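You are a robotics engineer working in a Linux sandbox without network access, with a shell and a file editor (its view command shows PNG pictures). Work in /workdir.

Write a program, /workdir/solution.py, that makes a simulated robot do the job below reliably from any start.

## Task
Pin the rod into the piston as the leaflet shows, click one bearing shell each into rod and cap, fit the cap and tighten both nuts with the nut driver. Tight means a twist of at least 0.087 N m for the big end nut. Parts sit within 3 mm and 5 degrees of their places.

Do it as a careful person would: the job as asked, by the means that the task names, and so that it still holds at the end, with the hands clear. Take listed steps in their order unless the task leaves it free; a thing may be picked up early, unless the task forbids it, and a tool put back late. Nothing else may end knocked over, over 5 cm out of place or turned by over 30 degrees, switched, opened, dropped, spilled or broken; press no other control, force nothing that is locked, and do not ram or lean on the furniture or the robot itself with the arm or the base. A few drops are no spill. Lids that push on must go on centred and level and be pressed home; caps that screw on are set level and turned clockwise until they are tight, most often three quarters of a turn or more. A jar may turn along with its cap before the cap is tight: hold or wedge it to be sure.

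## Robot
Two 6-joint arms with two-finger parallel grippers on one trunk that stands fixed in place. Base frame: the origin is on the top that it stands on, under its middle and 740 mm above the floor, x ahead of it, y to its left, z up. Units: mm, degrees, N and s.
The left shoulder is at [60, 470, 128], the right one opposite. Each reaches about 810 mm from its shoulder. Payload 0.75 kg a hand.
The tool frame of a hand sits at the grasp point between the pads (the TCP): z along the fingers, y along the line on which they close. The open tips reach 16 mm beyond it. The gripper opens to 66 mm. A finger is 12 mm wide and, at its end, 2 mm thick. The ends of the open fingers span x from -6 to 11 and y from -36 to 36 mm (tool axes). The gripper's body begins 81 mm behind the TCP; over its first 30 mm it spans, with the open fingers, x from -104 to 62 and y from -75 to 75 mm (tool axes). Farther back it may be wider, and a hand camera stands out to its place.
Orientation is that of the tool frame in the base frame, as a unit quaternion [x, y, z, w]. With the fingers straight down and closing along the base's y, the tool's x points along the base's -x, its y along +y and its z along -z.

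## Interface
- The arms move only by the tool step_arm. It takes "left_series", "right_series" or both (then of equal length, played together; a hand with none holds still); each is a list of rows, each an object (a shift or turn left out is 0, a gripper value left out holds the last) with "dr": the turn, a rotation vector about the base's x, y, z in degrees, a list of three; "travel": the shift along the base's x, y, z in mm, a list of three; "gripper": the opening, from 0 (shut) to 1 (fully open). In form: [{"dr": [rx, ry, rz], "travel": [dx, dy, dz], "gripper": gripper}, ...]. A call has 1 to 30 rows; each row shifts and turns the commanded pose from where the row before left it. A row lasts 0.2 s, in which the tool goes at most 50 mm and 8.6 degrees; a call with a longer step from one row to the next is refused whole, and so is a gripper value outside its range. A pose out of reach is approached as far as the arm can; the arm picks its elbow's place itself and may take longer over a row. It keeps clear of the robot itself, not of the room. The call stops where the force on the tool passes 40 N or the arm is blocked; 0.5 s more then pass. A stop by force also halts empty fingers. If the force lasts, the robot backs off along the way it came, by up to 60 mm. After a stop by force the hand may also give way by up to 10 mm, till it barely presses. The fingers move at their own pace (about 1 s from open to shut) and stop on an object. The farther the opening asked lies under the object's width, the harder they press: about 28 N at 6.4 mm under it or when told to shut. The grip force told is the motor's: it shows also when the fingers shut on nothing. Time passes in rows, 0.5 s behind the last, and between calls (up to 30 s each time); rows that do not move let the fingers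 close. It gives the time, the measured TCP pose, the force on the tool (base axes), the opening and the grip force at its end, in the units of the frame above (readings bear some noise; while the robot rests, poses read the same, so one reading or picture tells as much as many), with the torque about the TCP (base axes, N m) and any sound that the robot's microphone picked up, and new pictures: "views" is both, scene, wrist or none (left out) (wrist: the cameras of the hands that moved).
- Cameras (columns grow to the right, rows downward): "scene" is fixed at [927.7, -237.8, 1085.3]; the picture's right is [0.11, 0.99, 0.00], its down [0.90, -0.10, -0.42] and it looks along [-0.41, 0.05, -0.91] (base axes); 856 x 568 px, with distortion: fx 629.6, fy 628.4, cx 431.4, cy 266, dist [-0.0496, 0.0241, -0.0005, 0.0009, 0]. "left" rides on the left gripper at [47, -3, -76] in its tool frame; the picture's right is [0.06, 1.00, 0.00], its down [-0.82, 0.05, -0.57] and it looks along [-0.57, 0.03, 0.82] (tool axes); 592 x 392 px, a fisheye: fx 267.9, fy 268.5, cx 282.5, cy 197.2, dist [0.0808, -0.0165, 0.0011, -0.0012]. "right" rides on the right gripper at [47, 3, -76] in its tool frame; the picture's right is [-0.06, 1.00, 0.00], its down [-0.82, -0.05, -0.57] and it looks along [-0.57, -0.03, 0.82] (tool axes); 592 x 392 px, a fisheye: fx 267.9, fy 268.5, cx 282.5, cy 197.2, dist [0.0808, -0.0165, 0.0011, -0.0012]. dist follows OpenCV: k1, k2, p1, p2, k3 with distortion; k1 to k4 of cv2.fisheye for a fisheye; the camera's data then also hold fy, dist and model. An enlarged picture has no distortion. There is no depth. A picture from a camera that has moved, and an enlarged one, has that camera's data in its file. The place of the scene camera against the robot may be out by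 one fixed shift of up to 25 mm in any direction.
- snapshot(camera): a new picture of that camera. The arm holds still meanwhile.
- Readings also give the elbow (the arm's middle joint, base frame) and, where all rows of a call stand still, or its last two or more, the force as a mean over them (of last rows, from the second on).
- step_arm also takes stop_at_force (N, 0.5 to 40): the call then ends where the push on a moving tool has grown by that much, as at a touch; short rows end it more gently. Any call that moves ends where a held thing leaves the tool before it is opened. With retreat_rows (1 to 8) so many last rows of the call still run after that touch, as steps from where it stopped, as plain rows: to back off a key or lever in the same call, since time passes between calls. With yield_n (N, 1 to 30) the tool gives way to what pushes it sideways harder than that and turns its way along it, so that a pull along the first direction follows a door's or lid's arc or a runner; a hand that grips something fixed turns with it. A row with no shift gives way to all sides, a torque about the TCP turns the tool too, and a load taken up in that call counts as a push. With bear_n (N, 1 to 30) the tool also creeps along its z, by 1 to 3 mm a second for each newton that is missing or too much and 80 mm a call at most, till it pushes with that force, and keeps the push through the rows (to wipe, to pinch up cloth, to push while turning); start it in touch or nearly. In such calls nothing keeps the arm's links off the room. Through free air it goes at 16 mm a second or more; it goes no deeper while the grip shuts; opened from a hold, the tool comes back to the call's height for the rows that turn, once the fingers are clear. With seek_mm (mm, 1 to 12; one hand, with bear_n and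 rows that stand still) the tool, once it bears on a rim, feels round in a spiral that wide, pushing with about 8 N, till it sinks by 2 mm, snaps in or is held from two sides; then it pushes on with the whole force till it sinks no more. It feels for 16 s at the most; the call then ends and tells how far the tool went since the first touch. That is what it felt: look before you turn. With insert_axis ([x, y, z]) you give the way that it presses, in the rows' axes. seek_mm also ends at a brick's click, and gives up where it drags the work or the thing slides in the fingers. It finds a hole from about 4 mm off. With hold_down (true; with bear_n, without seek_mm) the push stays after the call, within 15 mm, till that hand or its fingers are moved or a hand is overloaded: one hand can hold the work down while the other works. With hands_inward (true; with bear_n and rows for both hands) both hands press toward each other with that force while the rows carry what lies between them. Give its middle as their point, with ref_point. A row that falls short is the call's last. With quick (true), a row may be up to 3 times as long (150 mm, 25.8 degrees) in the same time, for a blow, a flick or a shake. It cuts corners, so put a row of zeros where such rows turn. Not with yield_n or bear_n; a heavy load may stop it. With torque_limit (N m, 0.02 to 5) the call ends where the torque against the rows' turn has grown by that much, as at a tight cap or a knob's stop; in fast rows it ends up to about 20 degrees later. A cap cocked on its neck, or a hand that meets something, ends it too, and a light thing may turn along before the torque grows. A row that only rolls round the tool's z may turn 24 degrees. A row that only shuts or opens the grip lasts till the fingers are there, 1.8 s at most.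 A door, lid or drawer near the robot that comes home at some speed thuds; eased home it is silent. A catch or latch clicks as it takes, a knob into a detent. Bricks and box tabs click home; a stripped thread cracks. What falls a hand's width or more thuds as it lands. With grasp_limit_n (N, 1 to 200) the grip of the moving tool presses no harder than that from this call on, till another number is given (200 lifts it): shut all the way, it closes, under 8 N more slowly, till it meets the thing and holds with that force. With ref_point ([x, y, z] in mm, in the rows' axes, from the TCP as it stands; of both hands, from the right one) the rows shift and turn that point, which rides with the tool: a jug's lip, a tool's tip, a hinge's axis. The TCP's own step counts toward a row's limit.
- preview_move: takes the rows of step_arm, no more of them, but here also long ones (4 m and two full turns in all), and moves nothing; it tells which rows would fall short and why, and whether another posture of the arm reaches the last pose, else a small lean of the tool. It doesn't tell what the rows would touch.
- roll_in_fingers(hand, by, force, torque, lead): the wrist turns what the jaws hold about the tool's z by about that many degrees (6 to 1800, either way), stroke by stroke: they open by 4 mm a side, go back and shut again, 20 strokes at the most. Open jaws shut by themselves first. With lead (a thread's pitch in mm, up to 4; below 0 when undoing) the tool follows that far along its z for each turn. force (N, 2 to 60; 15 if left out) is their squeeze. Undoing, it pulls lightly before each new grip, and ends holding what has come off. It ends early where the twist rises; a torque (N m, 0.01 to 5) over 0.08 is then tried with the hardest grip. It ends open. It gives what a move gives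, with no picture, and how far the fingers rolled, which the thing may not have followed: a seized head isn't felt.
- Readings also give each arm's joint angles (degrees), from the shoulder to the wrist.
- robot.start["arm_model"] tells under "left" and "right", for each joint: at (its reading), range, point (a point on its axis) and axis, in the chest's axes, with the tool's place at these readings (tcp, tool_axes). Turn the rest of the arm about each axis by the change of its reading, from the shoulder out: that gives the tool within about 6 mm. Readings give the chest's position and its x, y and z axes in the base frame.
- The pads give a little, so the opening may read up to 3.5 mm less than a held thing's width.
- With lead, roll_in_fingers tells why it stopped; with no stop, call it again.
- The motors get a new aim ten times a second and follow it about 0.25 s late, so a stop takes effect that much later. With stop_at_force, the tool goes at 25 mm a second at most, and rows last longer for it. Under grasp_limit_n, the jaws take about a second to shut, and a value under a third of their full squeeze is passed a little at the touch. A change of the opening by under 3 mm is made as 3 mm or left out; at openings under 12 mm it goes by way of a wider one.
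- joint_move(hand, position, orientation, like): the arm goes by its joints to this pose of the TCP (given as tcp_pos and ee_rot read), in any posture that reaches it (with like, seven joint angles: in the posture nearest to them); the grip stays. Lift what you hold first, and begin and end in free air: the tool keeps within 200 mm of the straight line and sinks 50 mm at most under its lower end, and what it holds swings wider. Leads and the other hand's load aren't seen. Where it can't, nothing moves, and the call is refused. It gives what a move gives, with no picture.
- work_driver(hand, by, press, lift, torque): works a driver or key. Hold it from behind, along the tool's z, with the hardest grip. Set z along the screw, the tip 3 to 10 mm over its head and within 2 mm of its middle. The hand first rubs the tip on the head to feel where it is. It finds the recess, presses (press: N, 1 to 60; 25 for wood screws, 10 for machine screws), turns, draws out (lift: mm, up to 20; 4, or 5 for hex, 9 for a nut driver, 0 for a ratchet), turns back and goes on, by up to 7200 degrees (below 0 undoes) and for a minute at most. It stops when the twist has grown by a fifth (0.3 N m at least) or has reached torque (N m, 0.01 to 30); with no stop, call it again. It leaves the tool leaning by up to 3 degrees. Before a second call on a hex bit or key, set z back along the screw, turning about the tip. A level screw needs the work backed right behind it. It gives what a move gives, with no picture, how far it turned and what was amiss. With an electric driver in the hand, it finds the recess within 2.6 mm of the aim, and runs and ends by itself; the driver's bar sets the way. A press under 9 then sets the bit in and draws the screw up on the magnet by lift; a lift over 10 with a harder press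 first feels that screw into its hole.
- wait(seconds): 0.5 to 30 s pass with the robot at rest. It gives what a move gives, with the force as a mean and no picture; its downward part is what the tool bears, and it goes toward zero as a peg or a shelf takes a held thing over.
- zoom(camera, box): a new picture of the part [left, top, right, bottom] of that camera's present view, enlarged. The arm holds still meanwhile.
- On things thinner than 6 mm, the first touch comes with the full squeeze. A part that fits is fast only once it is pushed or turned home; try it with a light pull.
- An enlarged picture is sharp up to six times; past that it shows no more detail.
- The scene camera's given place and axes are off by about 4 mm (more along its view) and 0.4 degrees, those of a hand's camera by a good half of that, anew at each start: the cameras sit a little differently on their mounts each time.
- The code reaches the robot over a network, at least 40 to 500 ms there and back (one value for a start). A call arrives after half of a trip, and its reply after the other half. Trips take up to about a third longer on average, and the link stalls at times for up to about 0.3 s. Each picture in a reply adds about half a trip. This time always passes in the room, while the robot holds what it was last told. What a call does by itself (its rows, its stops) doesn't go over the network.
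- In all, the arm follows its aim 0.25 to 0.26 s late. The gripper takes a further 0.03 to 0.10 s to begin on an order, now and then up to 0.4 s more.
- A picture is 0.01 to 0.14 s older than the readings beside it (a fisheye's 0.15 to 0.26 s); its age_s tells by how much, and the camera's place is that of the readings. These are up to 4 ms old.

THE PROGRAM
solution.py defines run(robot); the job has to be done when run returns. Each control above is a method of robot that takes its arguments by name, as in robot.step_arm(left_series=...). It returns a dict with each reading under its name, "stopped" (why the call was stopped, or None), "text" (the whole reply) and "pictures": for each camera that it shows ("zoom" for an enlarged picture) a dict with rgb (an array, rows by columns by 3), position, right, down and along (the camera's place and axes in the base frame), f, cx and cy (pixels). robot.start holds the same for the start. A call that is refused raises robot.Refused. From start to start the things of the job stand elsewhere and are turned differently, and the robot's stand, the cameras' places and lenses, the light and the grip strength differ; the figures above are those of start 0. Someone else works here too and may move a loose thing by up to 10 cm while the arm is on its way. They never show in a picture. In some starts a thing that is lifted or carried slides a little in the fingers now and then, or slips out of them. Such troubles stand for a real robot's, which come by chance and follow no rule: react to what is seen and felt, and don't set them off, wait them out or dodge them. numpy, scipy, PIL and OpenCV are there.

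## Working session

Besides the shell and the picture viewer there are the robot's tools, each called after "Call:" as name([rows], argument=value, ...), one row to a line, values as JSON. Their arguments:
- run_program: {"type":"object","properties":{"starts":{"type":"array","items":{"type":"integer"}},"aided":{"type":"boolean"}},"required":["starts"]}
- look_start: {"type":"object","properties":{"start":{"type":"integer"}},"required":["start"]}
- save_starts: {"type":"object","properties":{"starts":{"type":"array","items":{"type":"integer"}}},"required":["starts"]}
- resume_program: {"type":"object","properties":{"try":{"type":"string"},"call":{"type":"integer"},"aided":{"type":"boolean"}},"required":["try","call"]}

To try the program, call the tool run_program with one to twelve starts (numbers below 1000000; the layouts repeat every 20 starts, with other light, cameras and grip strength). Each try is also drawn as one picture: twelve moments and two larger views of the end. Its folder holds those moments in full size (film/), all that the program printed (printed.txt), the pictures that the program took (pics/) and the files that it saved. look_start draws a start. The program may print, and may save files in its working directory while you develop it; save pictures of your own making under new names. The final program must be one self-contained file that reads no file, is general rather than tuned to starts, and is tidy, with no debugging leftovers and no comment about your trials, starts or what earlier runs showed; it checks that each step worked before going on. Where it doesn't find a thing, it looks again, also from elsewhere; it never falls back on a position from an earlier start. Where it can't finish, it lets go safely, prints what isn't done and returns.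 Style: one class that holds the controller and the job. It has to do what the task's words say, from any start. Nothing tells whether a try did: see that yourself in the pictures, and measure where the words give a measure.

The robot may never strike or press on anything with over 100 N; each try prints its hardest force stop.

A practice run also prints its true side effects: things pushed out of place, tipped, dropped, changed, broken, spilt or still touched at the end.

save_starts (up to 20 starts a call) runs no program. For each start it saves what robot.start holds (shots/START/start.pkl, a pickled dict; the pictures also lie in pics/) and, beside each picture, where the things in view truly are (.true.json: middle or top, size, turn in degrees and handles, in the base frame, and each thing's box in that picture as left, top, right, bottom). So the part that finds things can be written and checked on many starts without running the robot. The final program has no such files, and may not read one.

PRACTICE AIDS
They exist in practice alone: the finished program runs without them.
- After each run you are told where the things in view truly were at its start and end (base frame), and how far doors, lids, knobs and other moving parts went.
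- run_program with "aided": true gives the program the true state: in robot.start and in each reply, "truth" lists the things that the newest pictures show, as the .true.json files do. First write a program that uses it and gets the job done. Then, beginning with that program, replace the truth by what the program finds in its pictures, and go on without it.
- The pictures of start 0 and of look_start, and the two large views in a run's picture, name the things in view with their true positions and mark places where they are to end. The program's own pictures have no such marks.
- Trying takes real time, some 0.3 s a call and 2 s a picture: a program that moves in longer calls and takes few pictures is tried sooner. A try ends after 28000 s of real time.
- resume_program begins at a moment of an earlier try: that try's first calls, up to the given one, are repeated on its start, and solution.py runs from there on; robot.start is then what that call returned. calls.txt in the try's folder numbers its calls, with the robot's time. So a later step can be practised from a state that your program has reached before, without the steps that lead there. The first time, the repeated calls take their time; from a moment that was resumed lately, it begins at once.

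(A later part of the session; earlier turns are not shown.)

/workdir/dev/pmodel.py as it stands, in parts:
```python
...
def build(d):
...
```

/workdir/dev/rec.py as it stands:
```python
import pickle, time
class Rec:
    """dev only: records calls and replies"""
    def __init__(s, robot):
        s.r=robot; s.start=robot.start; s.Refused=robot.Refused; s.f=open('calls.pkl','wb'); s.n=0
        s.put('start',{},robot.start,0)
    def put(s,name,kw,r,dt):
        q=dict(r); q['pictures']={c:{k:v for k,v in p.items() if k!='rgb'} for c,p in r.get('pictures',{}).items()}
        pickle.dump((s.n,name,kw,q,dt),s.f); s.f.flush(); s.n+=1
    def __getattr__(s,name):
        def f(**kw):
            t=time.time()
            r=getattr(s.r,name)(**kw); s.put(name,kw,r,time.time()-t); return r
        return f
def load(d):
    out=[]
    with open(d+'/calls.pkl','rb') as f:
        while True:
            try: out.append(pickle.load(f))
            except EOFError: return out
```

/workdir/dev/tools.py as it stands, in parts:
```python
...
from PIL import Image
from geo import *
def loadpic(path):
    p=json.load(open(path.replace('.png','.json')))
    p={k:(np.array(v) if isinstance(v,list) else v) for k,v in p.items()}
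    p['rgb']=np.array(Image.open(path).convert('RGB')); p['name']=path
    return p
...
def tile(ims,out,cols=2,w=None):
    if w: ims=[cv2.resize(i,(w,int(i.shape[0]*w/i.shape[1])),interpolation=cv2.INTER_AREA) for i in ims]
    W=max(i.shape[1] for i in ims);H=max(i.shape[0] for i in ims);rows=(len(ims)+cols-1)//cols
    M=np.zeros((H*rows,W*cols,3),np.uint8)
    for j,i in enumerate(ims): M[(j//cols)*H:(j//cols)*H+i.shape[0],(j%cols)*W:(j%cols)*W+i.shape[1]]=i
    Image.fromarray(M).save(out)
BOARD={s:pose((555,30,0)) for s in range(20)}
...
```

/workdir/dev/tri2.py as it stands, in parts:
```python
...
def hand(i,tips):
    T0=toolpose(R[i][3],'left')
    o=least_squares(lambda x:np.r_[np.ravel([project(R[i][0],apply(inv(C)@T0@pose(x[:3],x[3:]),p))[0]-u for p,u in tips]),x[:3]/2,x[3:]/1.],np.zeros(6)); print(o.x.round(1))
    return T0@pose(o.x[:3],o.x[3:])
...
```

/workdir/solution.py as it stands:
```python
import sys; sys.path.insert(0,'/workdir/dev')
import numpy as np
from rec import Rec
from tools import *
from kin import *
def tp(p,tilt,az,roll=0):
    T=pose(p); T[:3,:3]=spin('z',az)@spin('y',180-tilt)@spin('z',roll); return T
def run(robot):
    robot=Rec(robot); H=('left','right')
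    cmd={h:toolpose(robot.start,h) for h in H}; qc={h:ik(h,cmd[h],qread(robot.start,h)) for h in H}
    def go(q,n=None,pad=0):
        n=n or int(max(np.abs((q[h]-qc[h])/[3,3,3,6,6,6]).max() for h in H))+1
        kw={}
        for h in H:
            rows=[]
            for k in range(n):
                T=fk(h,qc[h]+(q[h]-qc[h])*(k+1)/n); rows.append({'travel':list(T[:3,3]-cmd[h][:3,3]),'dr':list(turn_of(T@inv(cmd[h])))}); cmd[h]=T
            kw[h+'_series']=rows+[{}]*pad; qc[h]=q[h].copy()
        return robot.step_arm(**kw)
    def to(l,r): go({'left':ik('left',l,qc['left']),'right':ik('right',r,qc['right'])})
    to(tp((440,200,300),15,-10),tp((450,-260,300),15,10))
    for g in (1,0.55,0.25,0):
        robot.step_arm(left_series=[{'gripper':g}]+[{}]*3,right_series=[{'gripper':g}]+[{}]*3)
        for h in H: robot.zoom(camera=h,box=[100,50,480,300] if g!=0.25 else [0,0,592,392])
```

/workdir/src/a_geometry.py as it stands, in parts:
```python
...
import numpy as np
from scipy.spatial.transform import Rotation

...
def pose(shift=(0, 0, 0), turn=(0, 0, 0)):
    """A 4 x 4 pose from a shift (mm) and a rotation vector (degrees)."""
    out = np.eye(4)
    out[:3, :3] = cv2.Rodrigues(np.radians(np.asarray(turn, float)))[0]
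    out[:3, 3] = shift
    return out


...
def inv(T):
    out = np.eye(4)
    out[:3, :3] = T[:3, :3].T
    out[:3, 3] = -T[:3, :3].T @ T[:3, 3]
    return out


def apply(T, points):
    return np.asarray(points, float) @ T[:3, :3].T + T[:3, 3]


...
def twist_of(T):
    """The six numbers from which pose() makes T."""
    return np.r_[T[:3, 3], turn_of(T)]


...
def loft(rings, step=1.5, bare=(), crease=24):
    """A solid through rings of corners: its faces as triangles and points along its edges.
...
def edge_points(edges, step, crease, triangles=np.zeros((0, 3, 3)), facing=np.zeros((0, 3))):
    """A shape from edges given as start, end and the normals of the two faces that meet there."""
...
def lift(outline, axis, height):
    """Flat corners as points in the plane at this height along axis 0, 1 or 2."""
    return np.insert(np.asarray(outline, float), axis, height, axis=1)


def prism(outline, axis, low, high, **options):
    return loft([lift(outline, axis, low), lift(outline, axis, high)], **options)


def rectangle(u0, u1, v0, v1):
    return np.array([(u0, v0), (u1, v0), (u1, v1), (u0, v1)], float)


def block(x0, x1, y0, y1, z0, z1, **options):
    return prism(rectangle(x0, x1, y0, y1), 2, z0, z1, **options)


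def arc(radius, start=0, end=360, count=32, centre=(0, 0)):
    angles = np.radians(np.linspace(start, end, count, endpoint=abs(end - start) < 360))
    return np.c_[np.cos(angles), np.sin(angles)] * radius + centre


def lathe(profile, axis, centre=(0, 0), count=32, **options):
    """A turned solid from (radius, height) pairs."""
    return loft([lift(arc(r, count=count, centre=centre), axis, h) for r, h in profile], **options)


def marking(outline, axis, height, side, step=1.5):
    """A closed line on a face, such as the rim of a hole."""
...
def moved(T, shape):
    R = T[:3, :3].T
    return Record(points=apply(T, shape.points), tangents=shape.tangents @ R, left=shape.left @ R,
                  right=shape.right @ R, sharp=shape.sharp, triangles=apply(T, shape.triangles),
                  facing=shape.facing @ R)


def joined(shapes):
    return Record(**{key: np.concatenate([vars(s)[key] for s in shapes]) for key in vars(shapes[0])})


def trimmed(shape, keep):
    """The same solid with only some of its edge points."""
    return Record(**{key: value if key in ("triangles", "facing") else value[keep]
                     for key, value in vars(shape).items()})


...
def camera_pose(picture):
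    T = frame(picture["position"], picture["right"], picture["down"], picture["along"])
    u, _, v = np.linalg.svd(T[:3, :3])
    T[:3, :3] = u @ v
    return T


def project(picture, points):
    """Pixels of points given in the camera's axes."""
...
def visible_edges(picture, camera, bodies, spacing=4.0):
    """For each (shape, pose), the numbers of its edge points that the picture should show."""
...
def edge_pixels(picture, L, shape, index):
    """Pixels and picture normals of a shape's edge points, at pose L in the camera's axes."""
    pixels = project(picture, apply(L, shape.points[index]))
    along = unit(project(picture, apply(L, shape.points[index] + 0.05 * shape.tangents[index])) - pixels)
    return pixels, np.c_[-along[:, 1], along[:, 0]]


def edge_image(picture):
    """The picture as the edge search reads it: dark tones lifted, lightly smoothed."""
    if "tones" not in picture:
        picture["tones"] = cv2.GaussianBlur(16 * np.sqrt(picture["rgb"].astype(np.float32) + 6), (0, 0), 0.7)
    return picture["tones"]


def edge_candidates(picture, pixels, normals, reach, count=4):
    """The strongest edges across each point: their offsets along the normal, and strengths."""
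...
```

View /workdir/pics/m.png

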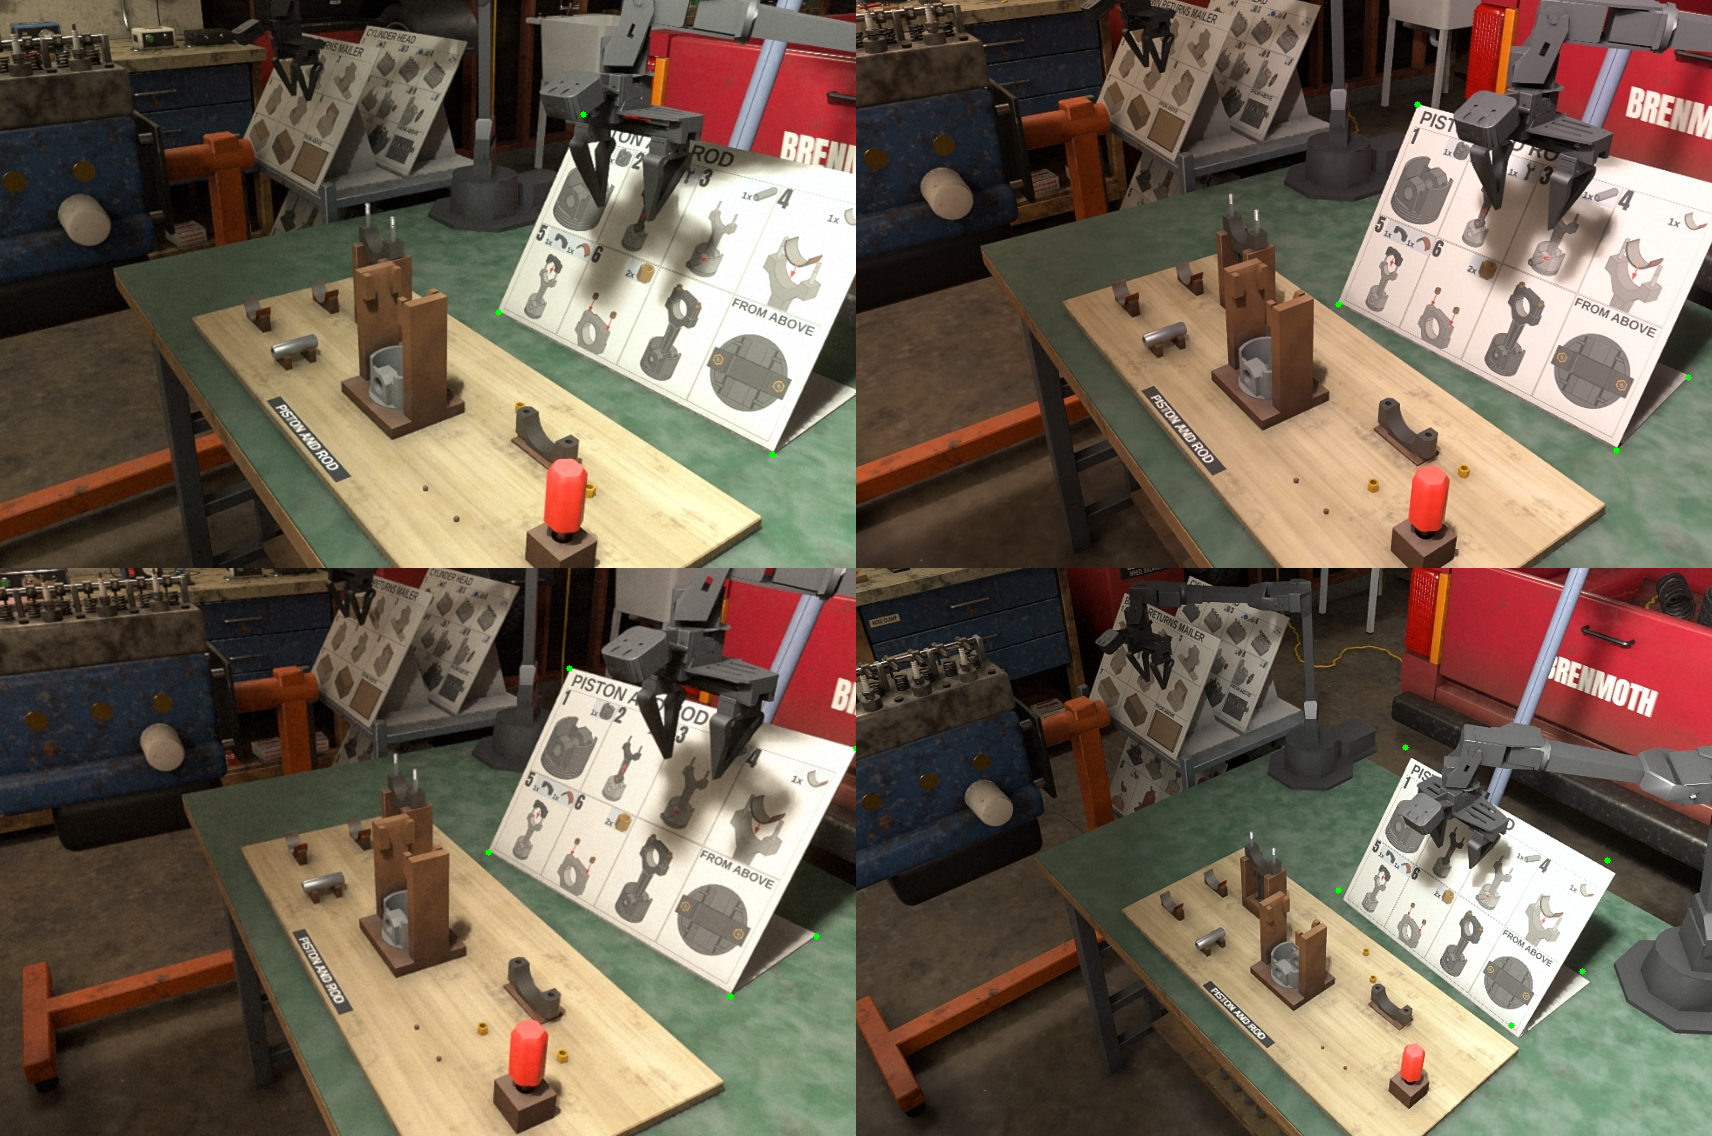

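```bash
cd /workdir/src
cat > b_models.py <<'E'


# ---------------------------------------------------------------- the things of the job
# The world is the board's frame: its origin lies on the table under the piston's axis, x runs along
# the wrist pin away from the robot and y along the board towards the nut driver.

BOARD_TOP, PIN_HEIGHT, ROD_LENGTH, STUD_Y, STUD_TOP, CAP_BOSS, NUT_HEIGHT = 15.0, 46.0, 120.0, 31.0, 31.0, 24.0, 9.0
HOMES = {"piston": (0, 0, 0), "rod": (-70, -160, 151.6), "pin": (60, -150, 34.5), "cap": (-70, 160, 48),
         "shell 1": (60, -270, 46.5), "shell 2": (-40, -270, 46.5), "driver": (20, 280, BOARD_TOP)}


def both_sides(outline):
    outline = np.array(outline, float)
    return np.r_[outline, (outline * [-1, 1])[::-1]]


def mirrored(boxes, axis):
    """Boxes (x0, x1, y0, y1, z0, z1) together with their mirror images."""
    boxes = np.array(boxes, float).reshape(-1, 3, 2)
    images = boxes.copy()
    images[:, axis] = -boxes[:, axis, ::-1]
    return np.r_[boxes, images].reshape(-1, 6)


def shifted(boxes, x, y):
    return np.array(boxes, float).reshape(-1, 6) + [x, x, y, y, 0, 0]


def blind(shape):
    """A solid that only hides what lies behind it."""
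    return trimmed(shape, np.zeros(len(shape.points), bool))


def model(shapes, boxes):
    """What a thing looks like, and the boxes that the hands keep out of."""
    return Record(shape=joined(shapes), boxes=np.array(boxes, float).reshape(-1, 6))


def board_model():
    def vee(width, mouth, top, bottom):
        return [(width, BOARD_TOP), (width, top), (mouth, top), (0, bottom), (-mouth, top), (-width, top),
                (-width, BOARD_TOP)]

    def at(name, *shapes):
        return moved(pose((*HOMES[name][:2], 0)), joined(shapes))

    shapes = [prism(rectangle(-170, 130, -340, 340), 2, 0, 13.5, step=4, bare=(0,)),
              marking(rectangle(108.8, 125, -85, 85), 2, 15.2, 1, step=3), block(-46, 46, -56, 56, 15, 29)]
    for s in (-1, 1):
        shapes.append(prism(np.array([(40.2, 29), (56, 29), (56, 161), (44, 161), (40.2, 153)]) * [s, 1], 0, -22, 22))
        shapes += [prism(np.array([(11.2, 133), (22, 133), (22, 161), (15, 161), (11.2, 153)]) * [t, 1],
                         1, s * 32, s * 40.2) for t in (-1, 1)]
        shapes += [at("rod", block(-20.8, 20.8, s * 27.1, s * 39.7, 15, 129.3)),
                   at("pin", prism(vee(16.4, 8.3, 31, 23), 0, s * 12, s * 20))]
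    shapes += [at("rod", block(-20.8, 20.8, -27.1, 27.1, 15, 42.7)), at("cap", block(-15.8, 15.8, -34.9, 34.9, 15, 18.3)),
               at("driver", block(-20, 20, -20, 20, 15, 45), marking(arc(8.65), 2, 45, 1))]
    shapes += [at(name, prism(vee(29.3, 21.2, 37, 16), 0, -6, 6)) for name in ("shell 1", "shell 2")]
    boxes = [[(-900, 900, -1200, 1200, -100, 0), (-170, 130, -340, 340, 0, 15), (-46, 46, -56, 56, 0, 29),
              (57, 63, 137, 143, 0, 20), (57, 63, 187, 193, 0, 20)],
             mirrored([(-22, 22, 40.2, 56, 0, 161), *mirrored([(11.2, 22, 32, 45, 133, 161)], 0)], 1),
             shifted([*mirrored([(-21, 21, 27, 40, 0, 130)], 1), (-21, 21, -40, 40, 0, 43)], *HOMES["rod"][:2]),
             shifted(mirrored([(12, 20, -16.4, 16.4, 0, 31)], 0), *HOMES["pin"][:2]),
             shifted((-16, 16, -35, 35, 0, 19), *HOMES["cap"][:2]),
             shifted((-20, 20, -20, 20, 0, 45), *HOMES["driver"][:2])]
    boxes += [shifted((-6, 6, -29.3, 29.3, 0, 37), *HOMES[name][:2]) for name in ("shell 1", "shell 2")]
    return model(shapes, np.concatenate(boxes))


def piston_model():
    shapes = [lathe([(36, 15), (36, 30)], 2, count=48)]
    for s in (-1, 1):
        shapes += [prism(both_sides([(16, 30), (16, 55), (8, 62)]), 0, s * 10.8, s * 29),
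                   marking(arc(10.15, centre=(0, PIN_HEIGHT)), 0, s * 29, s),
                   marking(arc(9.1, centre=(0, PIN_HEIGHT)), 0, s * 10.8, -s),
                   prism(np.r_[arc(36, 50, 130, 11), arc(31.8, 130, 50, 11)] * [1, s], 2, 30, 67)]
    return model(shapes, [(-36, 36, -25, 25, 15, 30), *mirrored([(10.8, 29, -16, 16, 15, 62)], 0),
                          *mirrored([(-23, 23, 22, 36, 15, 67)], 1)])


def rod_model():
    """Its origin is the middle of the big end; z runs along the studs and x along the bores."""
    big_end = np.r_[[(12, -40.1), (26.3, -21.7), (39, -21.7), (39, 0)], arc(23.5, 0, -180, 25),
                    [(-39, 0), (-39, -21.7), (-26.3, -21.7), (-12, -40.1)]]
    shapes = [prism(big_end, 0, -10, 10, step=1), prism(both_sides([(12, -40.1), (8.1, -106.9)]), 0, -7, 7),
              lathe([(15.5, -10), (15.5, 10)], 0, (0, -ROD_LENGTH), step=1)]
    for s in (-1, 1):
        shapes += [lathe([(3, 0), (3, STUD_TOP - 1), (2, STUD_TOP)], 2, (0, s * STUD_Y), 16, step=0.7, crease=50),
                   marking(arc(9.1, centre=(0, -ROD_LENGTH)), 0, s * 10, s)]
    return model(shapes, [(-10, 10, -15.5, 15.5, -135.5, -104.5), (-7, 7, -11, 11, -105, -40),
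                          (-10, 10, -22, 22, -40, -22),
                          *mirrored([(-10, 10, 22, 39, -22, 0), (-3, 3, 28, 34, 0, STUD_TOP)], 1)])


def cap_model():
    """Its origin is the middle of its bore; z points out of the split face."""
    arch = prism(np.r_[[(17.5, -29), (21.6, -24), (23.51, -24)], arc(23.5, 0, -180, 25),
                       [(-23.51, -24), (-21.6, -24), (-17.5, -29)]], 0, -10, 10, step=1)
    shapes = [trimmed(arch, (np.abs(arch.points[:, 1]) < 23.2) | (arch.points[:, 2] > -3))]
    for s in (-1, 1):
        boss = prism(both_sides([(10, 23.5), (10, 34.9), (5.9, 39)]) * [1, s], 2, -CAP_BOSS, 0, step=1)
        hole = arc(3.45, count=16, centre=(0, s * STUD_Y))
        shapes += [trimmed(boss, np.abs(boss.points[:, 1]) > 23.8), marking(hole, 2, 0, 1), marking(hole, 2, -CAP_BOSS, -1)]
    return model(shapes, [(-10, 10, -21, 21, -29, -22), *mirrored([(-10, 10, 21, 39, -CAP_BOSS, 0)], 1)])


def shell_model():
    """It lies in its frame as the cap does."""
    return model([prism(np.r_[arc(23.4, 0, -180, 25), arc(21.9, -180, 0, 25)], 0, -10.4, 10.4, step=1)],
                 [(-10.4, 10.4, -15, 15, -23.4, -21.9), *mirrored([(-10.4, 10.4, 17, 23.4, -16, 0)], 1)])


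def pin_model():
    return model([lathe([(7.6, -28), (9, -25.75), (9, 25.75), (7.6, 28)], 0, step=1, crease=50)]
                 + [marking(arc(5.43), 0, s * 28, s) for s in (-1, 1)], (-28, 28, -9, 9, -9, 9))


def hexagon(across, height):
    """Its flats face along x."""
    return lift(arc(across / np.sqrt(3), 30, 390, 6), 2, height)


def nut_model():
    return model([loft([hexagon(10, 0), hexagon(10, NUT_HEIGHT)], step=0.5),
                  marking(arc(3.1, count=24), 2, NUT_HEIGHT, 1, step=0.5)], (-5, 5, -5.5, 5.5, 0, NUT_HEIGHT))


def driver_model():
    """Its origin is the mouth of the socket; z runs up to the handle."""
    return model([loft([hexagon(22, 39), hexagon(27.7, 43.6), hexagon(27.7, 93.5), hexagon(22, 98)], crease=50),
                  lathe([(4, 14), (4, 39)], 2), lathe([(7.5, 0), (7.5, 14)], 2, step=1)],
                 [(-14, 14, -15.5, 15.5, 39, 98), (-7.5, 7.5, -7.5, 7.5, 0, 39)])


def leaflet_model():
    """Its frame lies in its face: the origin is the middle of the foot edge and z runs up the page."""
    card = block(-2, 0, -210, 210, 0, 304, step=6)
    return model([trimmed(card, card.points[:, 0] > -0.5), marking(rectangle(-202, 202, 7, 273), 0, 0.1, 1, step=8)],
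                 [(-8, 0, -210, 210, 0, 304), (-90, 0, -210, 210, 0, 130)])


LEAFLET_LEAN = pose((96, 0, 1), (0, -29.5, 0))


# ---------------------------------------------------------------- the hand, in the tool's axes

PAD = np.array([3.3, 0, 16.1])
FINGER_SECTIONS = [(16.1, -1.6, 8.2, 0, 0.8), (0, -7.3, 11.3, 1.7, 7.1), (-25, -16.4, 16.4, 4.3, 19.7),
                   (-40, -21.8, 19, 5.8, 26), (-46, -24, 24, 6.4, 42), (-76, -30, 22, 9, 42)]
FINGER_EDGES = [((8.23, 0.05, 16.43), (-1.6, -0.19, 15.83)), ((-1.6, -0.19, 15.83), (-19.2, 4.72, -32.8)),
                ((9.48, -0.06, 13.9), (15.86, 17.55, -20.9)), ((1.7, 1.9, -2.2), (-10.5, 5.24, -36.3)),
                ((2.1, 1.86, -1.8), (6.01, 4.0, -22.6)), ((9.0, 0.5, 12.3), (15.3, 4.08, -20.9))]
PALM_BOXES = np.array([(-22, 22, -76, 76, -111, -76), (34, 63, -17, 17, -98, -66), (-119, -60, -28, 28, -146, -89),
                       (-62, 36, -26, 26, -200, -105)], float)
CAMERA_MOUNTS = {"left": pose((47.1, -2.8, -75.5), (-28.07, -26.4, 83.6)),
                 "right": pose((46.94, 2.83, -76.07), (-26.84, -28.52, 90.2))}


def finger_rings(gap, side):
    return np.array([lift(rectangle(x0, x1, side * (gap / 2 + y0), side * (gap / 2 + y1)), 2, z)
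                     for z, x0, x1, y0, y1 in FINGER_SECTIONS])


def hand_boxes(gap):
    fingers = [(b[1], b[2], gap / 2 + a[3], gap / 2 + b[4], b[0], a[0])
               for a, b in zip(FINGER_SECTIONS, FINGER_SECTIONS[1:])]
    return np.r_[PALM_BOXES, mirrored(fingers, 1)]


@functools.cache
def hand_shape(gap):
    """The hand as something that hides things."""
    return blind(joined([loft(finger_rings(gap, s) * [1.04, 1, 1] + [0, 0, 0.6], step=99) for s in (-1, 1)]
                        + [block(*box, step=99) for box in PALM_BOXES[[0, 2, 3]]]))


def finger_lines(gap):
    """The edges of the fingers that the hand's own camera always sees."""
    lines = np.array([(np.array(line) + [0, gap / 2, 0]) * [1, s, 1] for line in FINGER_EDGES for s in (-1, 1)])
    shape = edge_points(np.concatenate([lines, np.tile(X, (len(lines), 2, 1))], 1), 1.0, 0)
    shape.sharp[:] = True
    return shape


@functools.cache
def hand_points(gap):
    """Points all over the hand."""
    points = [loft(finger_rings(gap, s)[:3], step=2.5).points for s in (-1, 1)]
    points += [loft(finger_rings(gap, s)[2:], step=8).points for s in (-1, 1)]
    for box in PALM_BOXES:
        grid = np.stack(np.meshgrid(*[np.linspace(a, b, int((b - a) / 15) + 2) for a, b in box.reshape(3, 2)]), -1)
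        grid = grid.reshape(-1, 3)
        points.append(grid[np.isclose(np.repeat(grid, 2, 1), box).any(1)])
    return np.concatenate(points)
E
sed -i '1s/^/import functools\n/' a_geometry.py
cat > c_fit.py <<'E'


# ---------------------------------------------------------------- fitting things to pictures
# Things form a tree: each has a pose in the frame of its parent (None is the world) and a shape. A view
# is a picture with the name of what carries its camera and the camera's pose on that.

def lineage(things, name):
    return [] if name is None else [name] + lineage(things, things[name].parent)


def world_pose(things, name):
    return functools.reduce(np.matmul, [things[n].pose for n in lineage(things, name)[::-1]], np.eye(4))


def spread(shift, turn):
    """A covariance from the doubts in mm and in degrees, each one number or three."""
    return np.diag(np.r_[np.broadcast_to(shift, 3), np.broadcast_to(turn, 3)].astype(float) ** 2)


def carried(T):
    """The matrix that turns a small twist in a frame into the same move, told in the frame T of it."""
    R = T[:3, :3].T
    out = np.kron(np.eye(2), R)
    out[:3, 3:] = R @ np.cross(np.eye(3), T[:3, 3]).T * np.pi / 180
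    return out


def edge_rows(views, things, free, used, spacing):
    """For each view, the model edges that it should show and how they move with the free things."""
    names = [name for name in things if things[name].shape is not None]
    places = {name: world_pose(things, name) for name in things}
    out = []
    for view in views:
        camera = places[view.carrier] @ view.mount
        bodies = [(things[n].shape if n in used else blind(things[n].shape), places[n]) for n in names]
        rows = []
        for name, index in zip(names, visible_edges(view.picture, camera, bodies, spacing)):
            if not len(index):
                continue
            shape, L = things[name].shape, inv(camera) @ places[name]
            pixels, normals = edge_pixels(view.picture, L, shape, index)
            local, points = apply(L, shape.points[index]), apply(places[name], shape.points[index])
            slope = np.stack([((project(view.picture, local + 0.01 * e) - pixels) * normals).sum(1) * 100
                              for e in camera[:3, :3]], 1)
            J = [np.zeros((len(index), 0))]
            for mover in free:
                sign = (mover in lineage(things, name)) - (mover in lineage(things, view.carrier))
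                R, arm = places[mover][:3, :3], points - places[mover][:3, 3]
                J += [sign * slope @ R, sign * np.cross(arm, slope) @ R * np.pi / 180]
            rows.append((pixels, normals, np.concatenate(J, 1), np.full(len(index), name, object)))
        if rows:
            out.append((view.picture, *map(np.concatenate, zip(*rows))))
    return out


def edge_evidence(rows, reach):
    """The edges found near the model's: offsets, how good each is, the Jacobian and the owners."""
    found = [edge_candidates(picture, pixels, normals, reach, 3 + reach // 8) for picture, pixels, normals, _, _ in rows]
    offsets, strength = map(np.concatenate, zip(*found))
    quality = np.minimum(strength / 3.5, 1) ** 2 * (strength / np.maximum(strength.max(1, keepdims=True), 1e-6)) ** 0.3
    return offsets, quality, np.concatenate([r[3] for r in rows]), np.concatenate([r[4] for r in rows])


def settle_on_edges(offsets, quality, J, starts, widths, pull, stiffness):
    """Robust fits from several starts at once, against a prior at pull: moves, scores and precisions."""
    x, every = starts, np.arange(len(J))
    outer = (J[:, :, None] * J[:, None, :]).reshape(len(J), -1)
    offsets, quality = offsets.astype(np.float32), quality.astype(np.float32)
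    for share in (0.5, 0.3, 0.2, 0.12, 0.07, 0.03, 0, 0):
        scale = np.maximum(share * widths, 1.1).astype(np.float32)
        miss = (offsets - (x @ J.T).astype(np.float32)[:, :, None]) / scale[:, None]
        weight = quality / (1 + miss * miss) ** 2
        chosen = weight.argmax(2)
        weight = weight.max(2)
        trust = weight / (3 * scale ** 2)
        precision = (trust @ outer).reshape(len(x), J.shape[1], -1) + stiffness
        x = np.linalg.solve(precision, ((trust * offsets[every, chosen]) @ J + stiffness @ pull)[..., None])[..., 0]
    return x, weight.sum(1) / 2 - ((x - pull) @ stiffness * (x - pull)).sum(1) / 2, precision


def fit(views, things, free, used, search=None, tries=30):
    """Moves the free things (name: covariance of its pose, in its own frame) onto the pictures' edges.

    Only the edges of the used things count. Returns the joint covariance, a score and, for each used thing,
    the share of its edge points that met an edge and their number.
    """
    prior = block_diag(*free.values())
    stiffness = np.linalg.inv(prior)
    doubt = prior if search is None else block_diag(*[search[name] for name in free])
    expected = {name: things[name].pose for name in free}
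    dice = np.random.default_rng(0)
    result = Record(covariance=prior, score=0.0, match={})
    for _ in range(5):
        rows = edge_rows(views, things, list(free), used, 4.0)
        if not rows:
            return result
        J = np.concatenate([r[3] for r in rows])
        widths = np.sqrt((J @ doubt * J).sum(1))
        reach = int(np.clip(2.5 * np.percentile(widths, 80), 4, 48))
        offsets, quality, J, owners = edge_evidence(rows, reach)
        pull = np.concatenate([twist_of(inv(things[name].pose) @ expected[name]) for name in free])
        starts = dice.multivariate_normal(np.zeros(len(pull)), doubt, tries if reach > 5 else 1, check_valid="ignore")
        starts[0] = 0
        moves, scores, precisions = settle_on_edges(offsets, quality, J, starts, widths, pull, stiffness)
        best = scores.argmax()
        for k, name in enumerate(free):
            things[name].pose = things[name].pose @ pose(*moves[best, 6 * k:6 * k + 6].reshape(2, 3))
        met = ((np.abs(offsets - (J @ moves[best])[:, None]) < 1.3) & (quality > 0.25)).any(1)
        result = Record(covariance=np.linalg.inv(precisions[best]), score=float(scores[best]),
                        match={name: (float(met[owners == name].mean()), int((owners == name).sum()))
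                               for name in set(owners)})
        if reach <= 6 and np.percentile(np.abs(J @ moves[best]), 90) < 1.5:
            break
        doubt = 0.05 * doubt + 0.05 * np.outer(moves[best], moves[best]) + result.covariance
    return result


def edge_maps(picture, tolerance):
    """For eight directions, how clearly an edge with that normal passes near each pixel."""
    tones = edge_image(picture)
    gx, gy = (cv2.Sobel(tones, cv2.CV_32F, *order) / 8 for order in ((1, 0), (0, 1)))
    xx, xy, yy = (cv2.GaussianBlur(p.mean(2), (0, 0), 1) for p in (gx * gx, gx * gy, gy * gy))
    maps = []
    for angle in np.arange(8) * np.pi / 8:
        c, s = np.float32([np.cos(angle), np.sin(angle)])
        power = np.maximum(c * c * xx + 2 * c * s * xy + s * s * yy, 0)
        edge = np.minimum(np.sqrt(power) / 6, 1) * (power / (xx + yy + 0.5)) ** 5
        edge = cv2.GaussianBlur(cv2.dilate(edge, np.ones((2 * tolerance + 1,) * 2)), (0, 0), 0.6 * tolerance + 0.3)
        edge = edge - 0.7 * cv2.blur(edge, (12 * tolerance + 13,) * 2)
        edge[[0, -1]], edge[:, [0, -1]] = 0, 0
        maps.append(edge)
    return np.array(maps)


def search_plane(picture, camera, shape, base, xs, ys, yaws, tolerance, count, points=200):
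    """The best few places for a shape that stands at pose(x, y, yaw) @ base, in a picture without distortion."""
    maps = edge_maps(picture, tolerance)
    height, width = maps.shape[1:]
    K = np.array([[picture["f"], 0, picture["cx"]], [0, picture.get("fy", picture["f"]), picture["cy"]], [0, 0, 1]])
    grid = np.stack(np.meshgrid(xs, ys, [0]), -1).reshape(-1, 3).astype(float)
    middle = grid.mean(0)
    offsets = ((grid - middle) @ camera[:3, :3] @ K.T).astype(np.float32)
    everywhere = dict(picture, rgb=np.zeros((9999, 9999, 0)), cx=5000, cy=5000)
    scores = []
    for yaw in yaws:
        T = pose(middle, (0, 0, yaw)) @ base
        index = visible_edges(everywhere, camera, [(shape, T)], 2.0 * tolerance)[0]
        index = index[::len(index) // points + 1]
        normals = edge_pixels(picture, inv(camera) @ T, shape, index)[1]
        bins = np.round(np.arctan2(normals[:, 1], normals[:, 0]) * 8 / np.pi).astype(int) % 8
        u, v, w = (apply(inv(camera) @ T, shape.points[index]) @ K.T).astype(np.float32).T[:, :, None] + offsets.T[:, None]
        w = np.maximum(w, 1)
        column, row = (u / w + 0.5).clip(0, width - 1).astype(int), (v / w + 0.5).clip(0, height - 1).astype(int)
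        scores.append(maps[bins[:, None], row, column].sum(0) / max(len(index), 1))
    scores = np.array(scores).reshape(len(yaws), len(ys), len(xs))
    peaks = np.argwhere(scores == maximum_filter(scores, 5))
    peaks = peaks[np.argsort(-scores[tuple(peaks.T)])[:count]]
    return [(pose((xs[i], ys[j], 0), (0, 0, yaws[k])) @ base, float(scores[k, j, i])) for k, j, i in peaks]


def straightened(picture):
    """The scene picture without its lens distortion."""
    K = np.array([[picture["f"], 0, picture["cx"]], [0, picture.get("fy", picture["f"]), picture["cy"]], [0, 0, 1]])
    flat = {key: value for key, value in picture.items() if key not in ("dist", "model", "tones")}
    return dict(flat, rgb=cv2.undistort(np.ascontiguousarray(picture["rgb"]), K, np.array(picture.get("dist", np.zeros(5)))))
E
sed -i 's/^from scipy.spatial.transform import Rotation/from scipy.linalg import block_diag\nfrom scipy.ndimage import maximum_filter\nfrom scipy.spatial.transform import Rotation/' a_geometry.py
cat > ../build.py <<'E'
"""python build.py [final | SCRIPT]: concatenates src into dev/core.py; solution.py is the final file or a dev stub"""
import sys,glob
src=''.join(open(f).read() for f in sorted(glob.glob('/workdir/src/*.py')))
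open('/workdir/dev/core.py','w').write(src)
if len(sys.argv)>1:
    open('/workdir/solution.py','w').write(src if sys.argv[1]=='final' else "import sys; sys.path.insert(0,'/workdir/dev')\n"+open(f'/workdir/dev/{sys.argv[1]}.py').read())
E
cd ..; python build.py; sed -i 's/^from geo import \*/from core import */' dev/tools.py
cat > dev/t_scene.py <<'E'
from tools import *
import time,sys
np.set_printoptions(precision=1,suppress=True,linewidth=200)
M=dict(board=board_model(),piston=piston_model(),rod=rod_model(),cap=cap_model(),pin=pin_model(),driver=driver_model(),leaflet=leaflet_model()); M['shell 1']=M['shell 2']=shell_model()
print({k:(len(m.shape.points),len(m.shape.triangles)) for k,m in M.items()})
def world():
    t={n:Record(pose=pose(p),parent=None,shape=M[n].shape) for n,p in HOMES.items()}; t['board']=Record(pose=np.eye(4),parent=None,shape=M['board'].shape); return t
if __name__=='__main__':
  ims=[]
  for s in range(20):
    t0=time.time(); p=straightened(loadpic(f'/workdir/shots/{s}/pics/000_scene.png')); cam=camera_pose(p)
    H=search_plane(p,cam,M['board'].shape,np.eye(4),np.arange(280,700,10),np.arange(-240,241,10),np.arange(-75,76,3),3,4); t1=time.time()
    out=[]
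    for B,sc in H:
        t=world(); t['scene']=Record(pose=inv(B)@cam,parent=None,shape=None); L=inv(t['scene'].pose)
        c=carried(t['scene'].pose); cov=c@spread(12,(.4,.4,2))@c.T+spread(1,.3)
        r=fit([Record(picture=p,carrier='scene',mount=np.eye(4))],t,{'scene':cov},set(t)); out.append((r.score,sc,r,t))
    _,sc,r,t=max(out,key=lambda o:o[0]); B=cam@inv(t['scene'].pose); t2=time.time()
    H2=search_plane(p,t['scene'].pose,M['leaflet'].shape,LEAFLET_LEAN,np.arange(-460,-200,8),np.arange(-260,261,8),np.arange(-30,31,2),2,3); o2=[]
    for T,s2 in H2:
        t['leaflet']=Record(pose=T,parent=None,shape=M['leaflet'].shape); c=carried(LEAFLET_LEAN)
        r2=fit([Record(picture=p,carrier='scene',mount=np.eye(4))],t,{'leaflet':c@spread((6,6,.5),(.1,.1,1.5))@c.T},{'leaflet'}); o2.append((r2.score,r2.match.get('leaflet'),t['leaflet'].pose))
    _,m,T=max(o2,key=lambda o:o[0]); t['leaflet'].pose=T
    tr=[x for x in json.load(open(f'/workdir/shots/{s}/pics/000_scene.true.json'))['things'] if x['name']=='piston leaflet']
    e=twist_of(inv(pose((*tr[0]['centre'][:2],0),(0,0,tr[0]['yaw']-90)))@BOARD[s]@T@inv(LEAFLET_LEAN))[[0,1,5]] if tr else None
    print(s,twist_of(inv(BOARD[s])@B),[(int(o[0]),round(o[1],2)) for o in out],'%.2f'%r.match['board'][0],'| leaflet',e,'%.2f'%m[0],[int(o[0]) for o in o2],'%.1f %.1f %.1f'%(t1-t0,t2-t1,time.time()-t2))
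E
cd dev; python t_scene.py
```

```text
{'board': (5550, 344), 'piston': (2724, 416), 'rod': (3914, 468), 'cap': (1238, 172), 'pin': (2112, 256), 'driver': (1594, 304), 'leaflet': (408, 16), 'shell 1': (1346, 200), 'shell 2': (1346, 200)}
0 [-6.7 -6.1 -1.3  0.2  0.1  0.3] [(393, 0.54), (153, 0.24), (131, 0.23), (149, 0.23)] 0.95 | leaflet [-2.1 -0.4  0.3] 0.70 [89, 42, 69] 0.6 0.3 0.3
1 [ 5.6 16.  -9.9  0.1 -0.1 -0.3] [(423, 0.5), (140, 0.22), (151, 0.2), (116, 0.2)] 0.92 | leaflet [-1.6 -0.8  0.5] 0.70 [94, 43, 41] 0.6 0.3 0.3
2 [ -1.9  12.1 -11.    0.2  -0.   -0.3] [(364, 0.48), (114, 0.2), (106, 0.19), (66, 0.18)] 0.91 | leaflet None 0.74 [97, 72, 69] 0.6 0.3 0.3
3 [-6.1  5.2 -8.5 -0.1  0.1  0.4] [(399, 0.5), (156, 0.23), (161, 0.23), (123, 0.18)] 0.91 | leaflet [-2.5  0.5  0.1] 0.78 [102, 76, 69] 0.7 0.3 0.3
4 [ 3.9 -7.4 -4.4 -0.1 -0.2  0.2] [(430, 0.5), (160, 0.22), (185, 0.22), (171, 0.2)] 0.92 | leaflet [-2.   1.2 -0.2] 0.70 [104, 17, 69] 0.6 0.4 0.4
5 [-12.6  -6.1 -10.2  -0.2   0.   -0.1] [(380, 0.48), (144, 0.23), (170, 0.23), (120, 0.2)] 0.92 | leaflet [-2.2 -0.1 -0.1] 0.70 [96, 45, 69] 0.5 0.4 0.3
6 [-18.4  -5.4  -8.2  -0.1   0.5   0.2] [(428, 0.5), (171, 0.28), (170, 0.25), (146, 0.21)] 0.93 | leaflet [-2.4 -1.1  0. ] 0.59 [24, 17, 60] 0.5 0.3 0.3
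7 [-4.2  6.8 -2.8 -0.2  0.  -0. ] [(307, 0.49), (116, 0.21), (119, 0.2), (90, 0.2)] 0.94 | leaflet [-1.3 -0.4 -0.2] 0.66 [77, 36, 47] 0.5 0.3 0.3
8 [-9.4 -6.9 -4.4 -0.2  0.1  0.2] [(509, 0.41), (163, 0.21), (118, 0.19), (89, 0.17)] 0.90 | leaflet [ 7.   3.2 -0. ] 0.60 [80, 44, 38] 0.5 0.5 0.3
9 [ 14.6 -11.1  -8.9  -0.2  -0.5  -0. ] [(406, 0.54), (161, 0.25), (145, 0.25), (115, 0.22)] 0.93 | leaflet [-1.7 -0.9 -0.5] 0.76 [109, 74, 75] 0.5 0.3 0.3
10 [-10.3   1.7  -2.9   0.    0.   -0.1] [(415, 0.5), (164, 0.24), (148, 0.22), (96, 0.21)] 0.90 | leaflet [-1.9 -0.8  0.2] 0.61 [66, 33, 21] 0.6 0.4 0.3
11 [10.1 -2.  -7.2 -0.2 -0.  -0.2] [(558, 0.5), (170, 0.23), (186, 0.22), (210, 0.21)] 0.93 | leaflet [-1.5  0.8 -0.1] 0.80 [97, 67, 70] 0.6 0.6 0.3
12 [  7.8  -2.  -11.6   0.2  -0.1   0.3] [(400, 0.51), (164, 0.25), (119, 0.2), (107, 0.2)] 0.93 | leaflet [-1.9 -0.3  0.2] 0.66 [78, 66, 61] 0.6 0.4 0.3
13 [-6.7 -4.9 -4.4  0.  -0.   0.2] [(496, 0.38), (187, 0.23), (124, 0.2), (187, 0.19)] 0.93 | leaflet [-2.1 -1.3  0.3] 0.81 [93, 66, 67] 0.6 0.4 0.4
14 [-17.1  -1.9  -6.8  -0.3   0.5   0.3] [(523, 0.41), (170, 0.22), (115, 0.17), (168, 0.16)] 0.91 | leaflet [-3.2 -2.   0.6] 0.86 [99, 39, 63] 0.6 0.6 0.3
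15 [ 4.2  5.1 -4.3  0.3  0.2 -0.5] [(311, 0.5), (118, 0.21), (80, 0.2), (78, 0.2)] 0.91 | leaflet [-0.9  1.3 -0.5] 0.74 [75, 35, 33] 0.6 0.3 0.3
16 [ 6.5  5.2 -2.1  0.4 -0.  -0. ] [(334, 0.4), (140, 0.2), (81, 0.18), (127, 0.18)] 0.85 | leaflet [4.6 0.6 0.2] 0.48 [54, 37, 40] 0.6 0.3 0.3
17 [-10.2  -2.4  -5.3   0.1   0.1   0.2] [(451, 0.51), (160, 0.23), (120, 0.22), (160, 0.19)] 0.92 | leaflet [-1.9  1.2  0.1] 0.72 [95, 63, 63] 0.6 0.4 0.3
18 [-8.7  2.2 -1.3 -0.2  0.4 -0. ] [(469, 0.41), (155, 0.21), (88, 0.18), (160, 0.16)] 0.89 | leaflet [-3.3 -2.1  0.2] 0.83 [99, 45, 56] 0.6 0.5 0.4
19 [ -2.9  11.5 -12.3   0.   -0.2  -0.2] [(306, 0.5), (98, 0.23), (120, 0.22), (111, 0.21)] 0.93 | leaflet [-2.   0.1  0.2] 0.62 [69, 30, 38] 0.6 0.3 0.3
```

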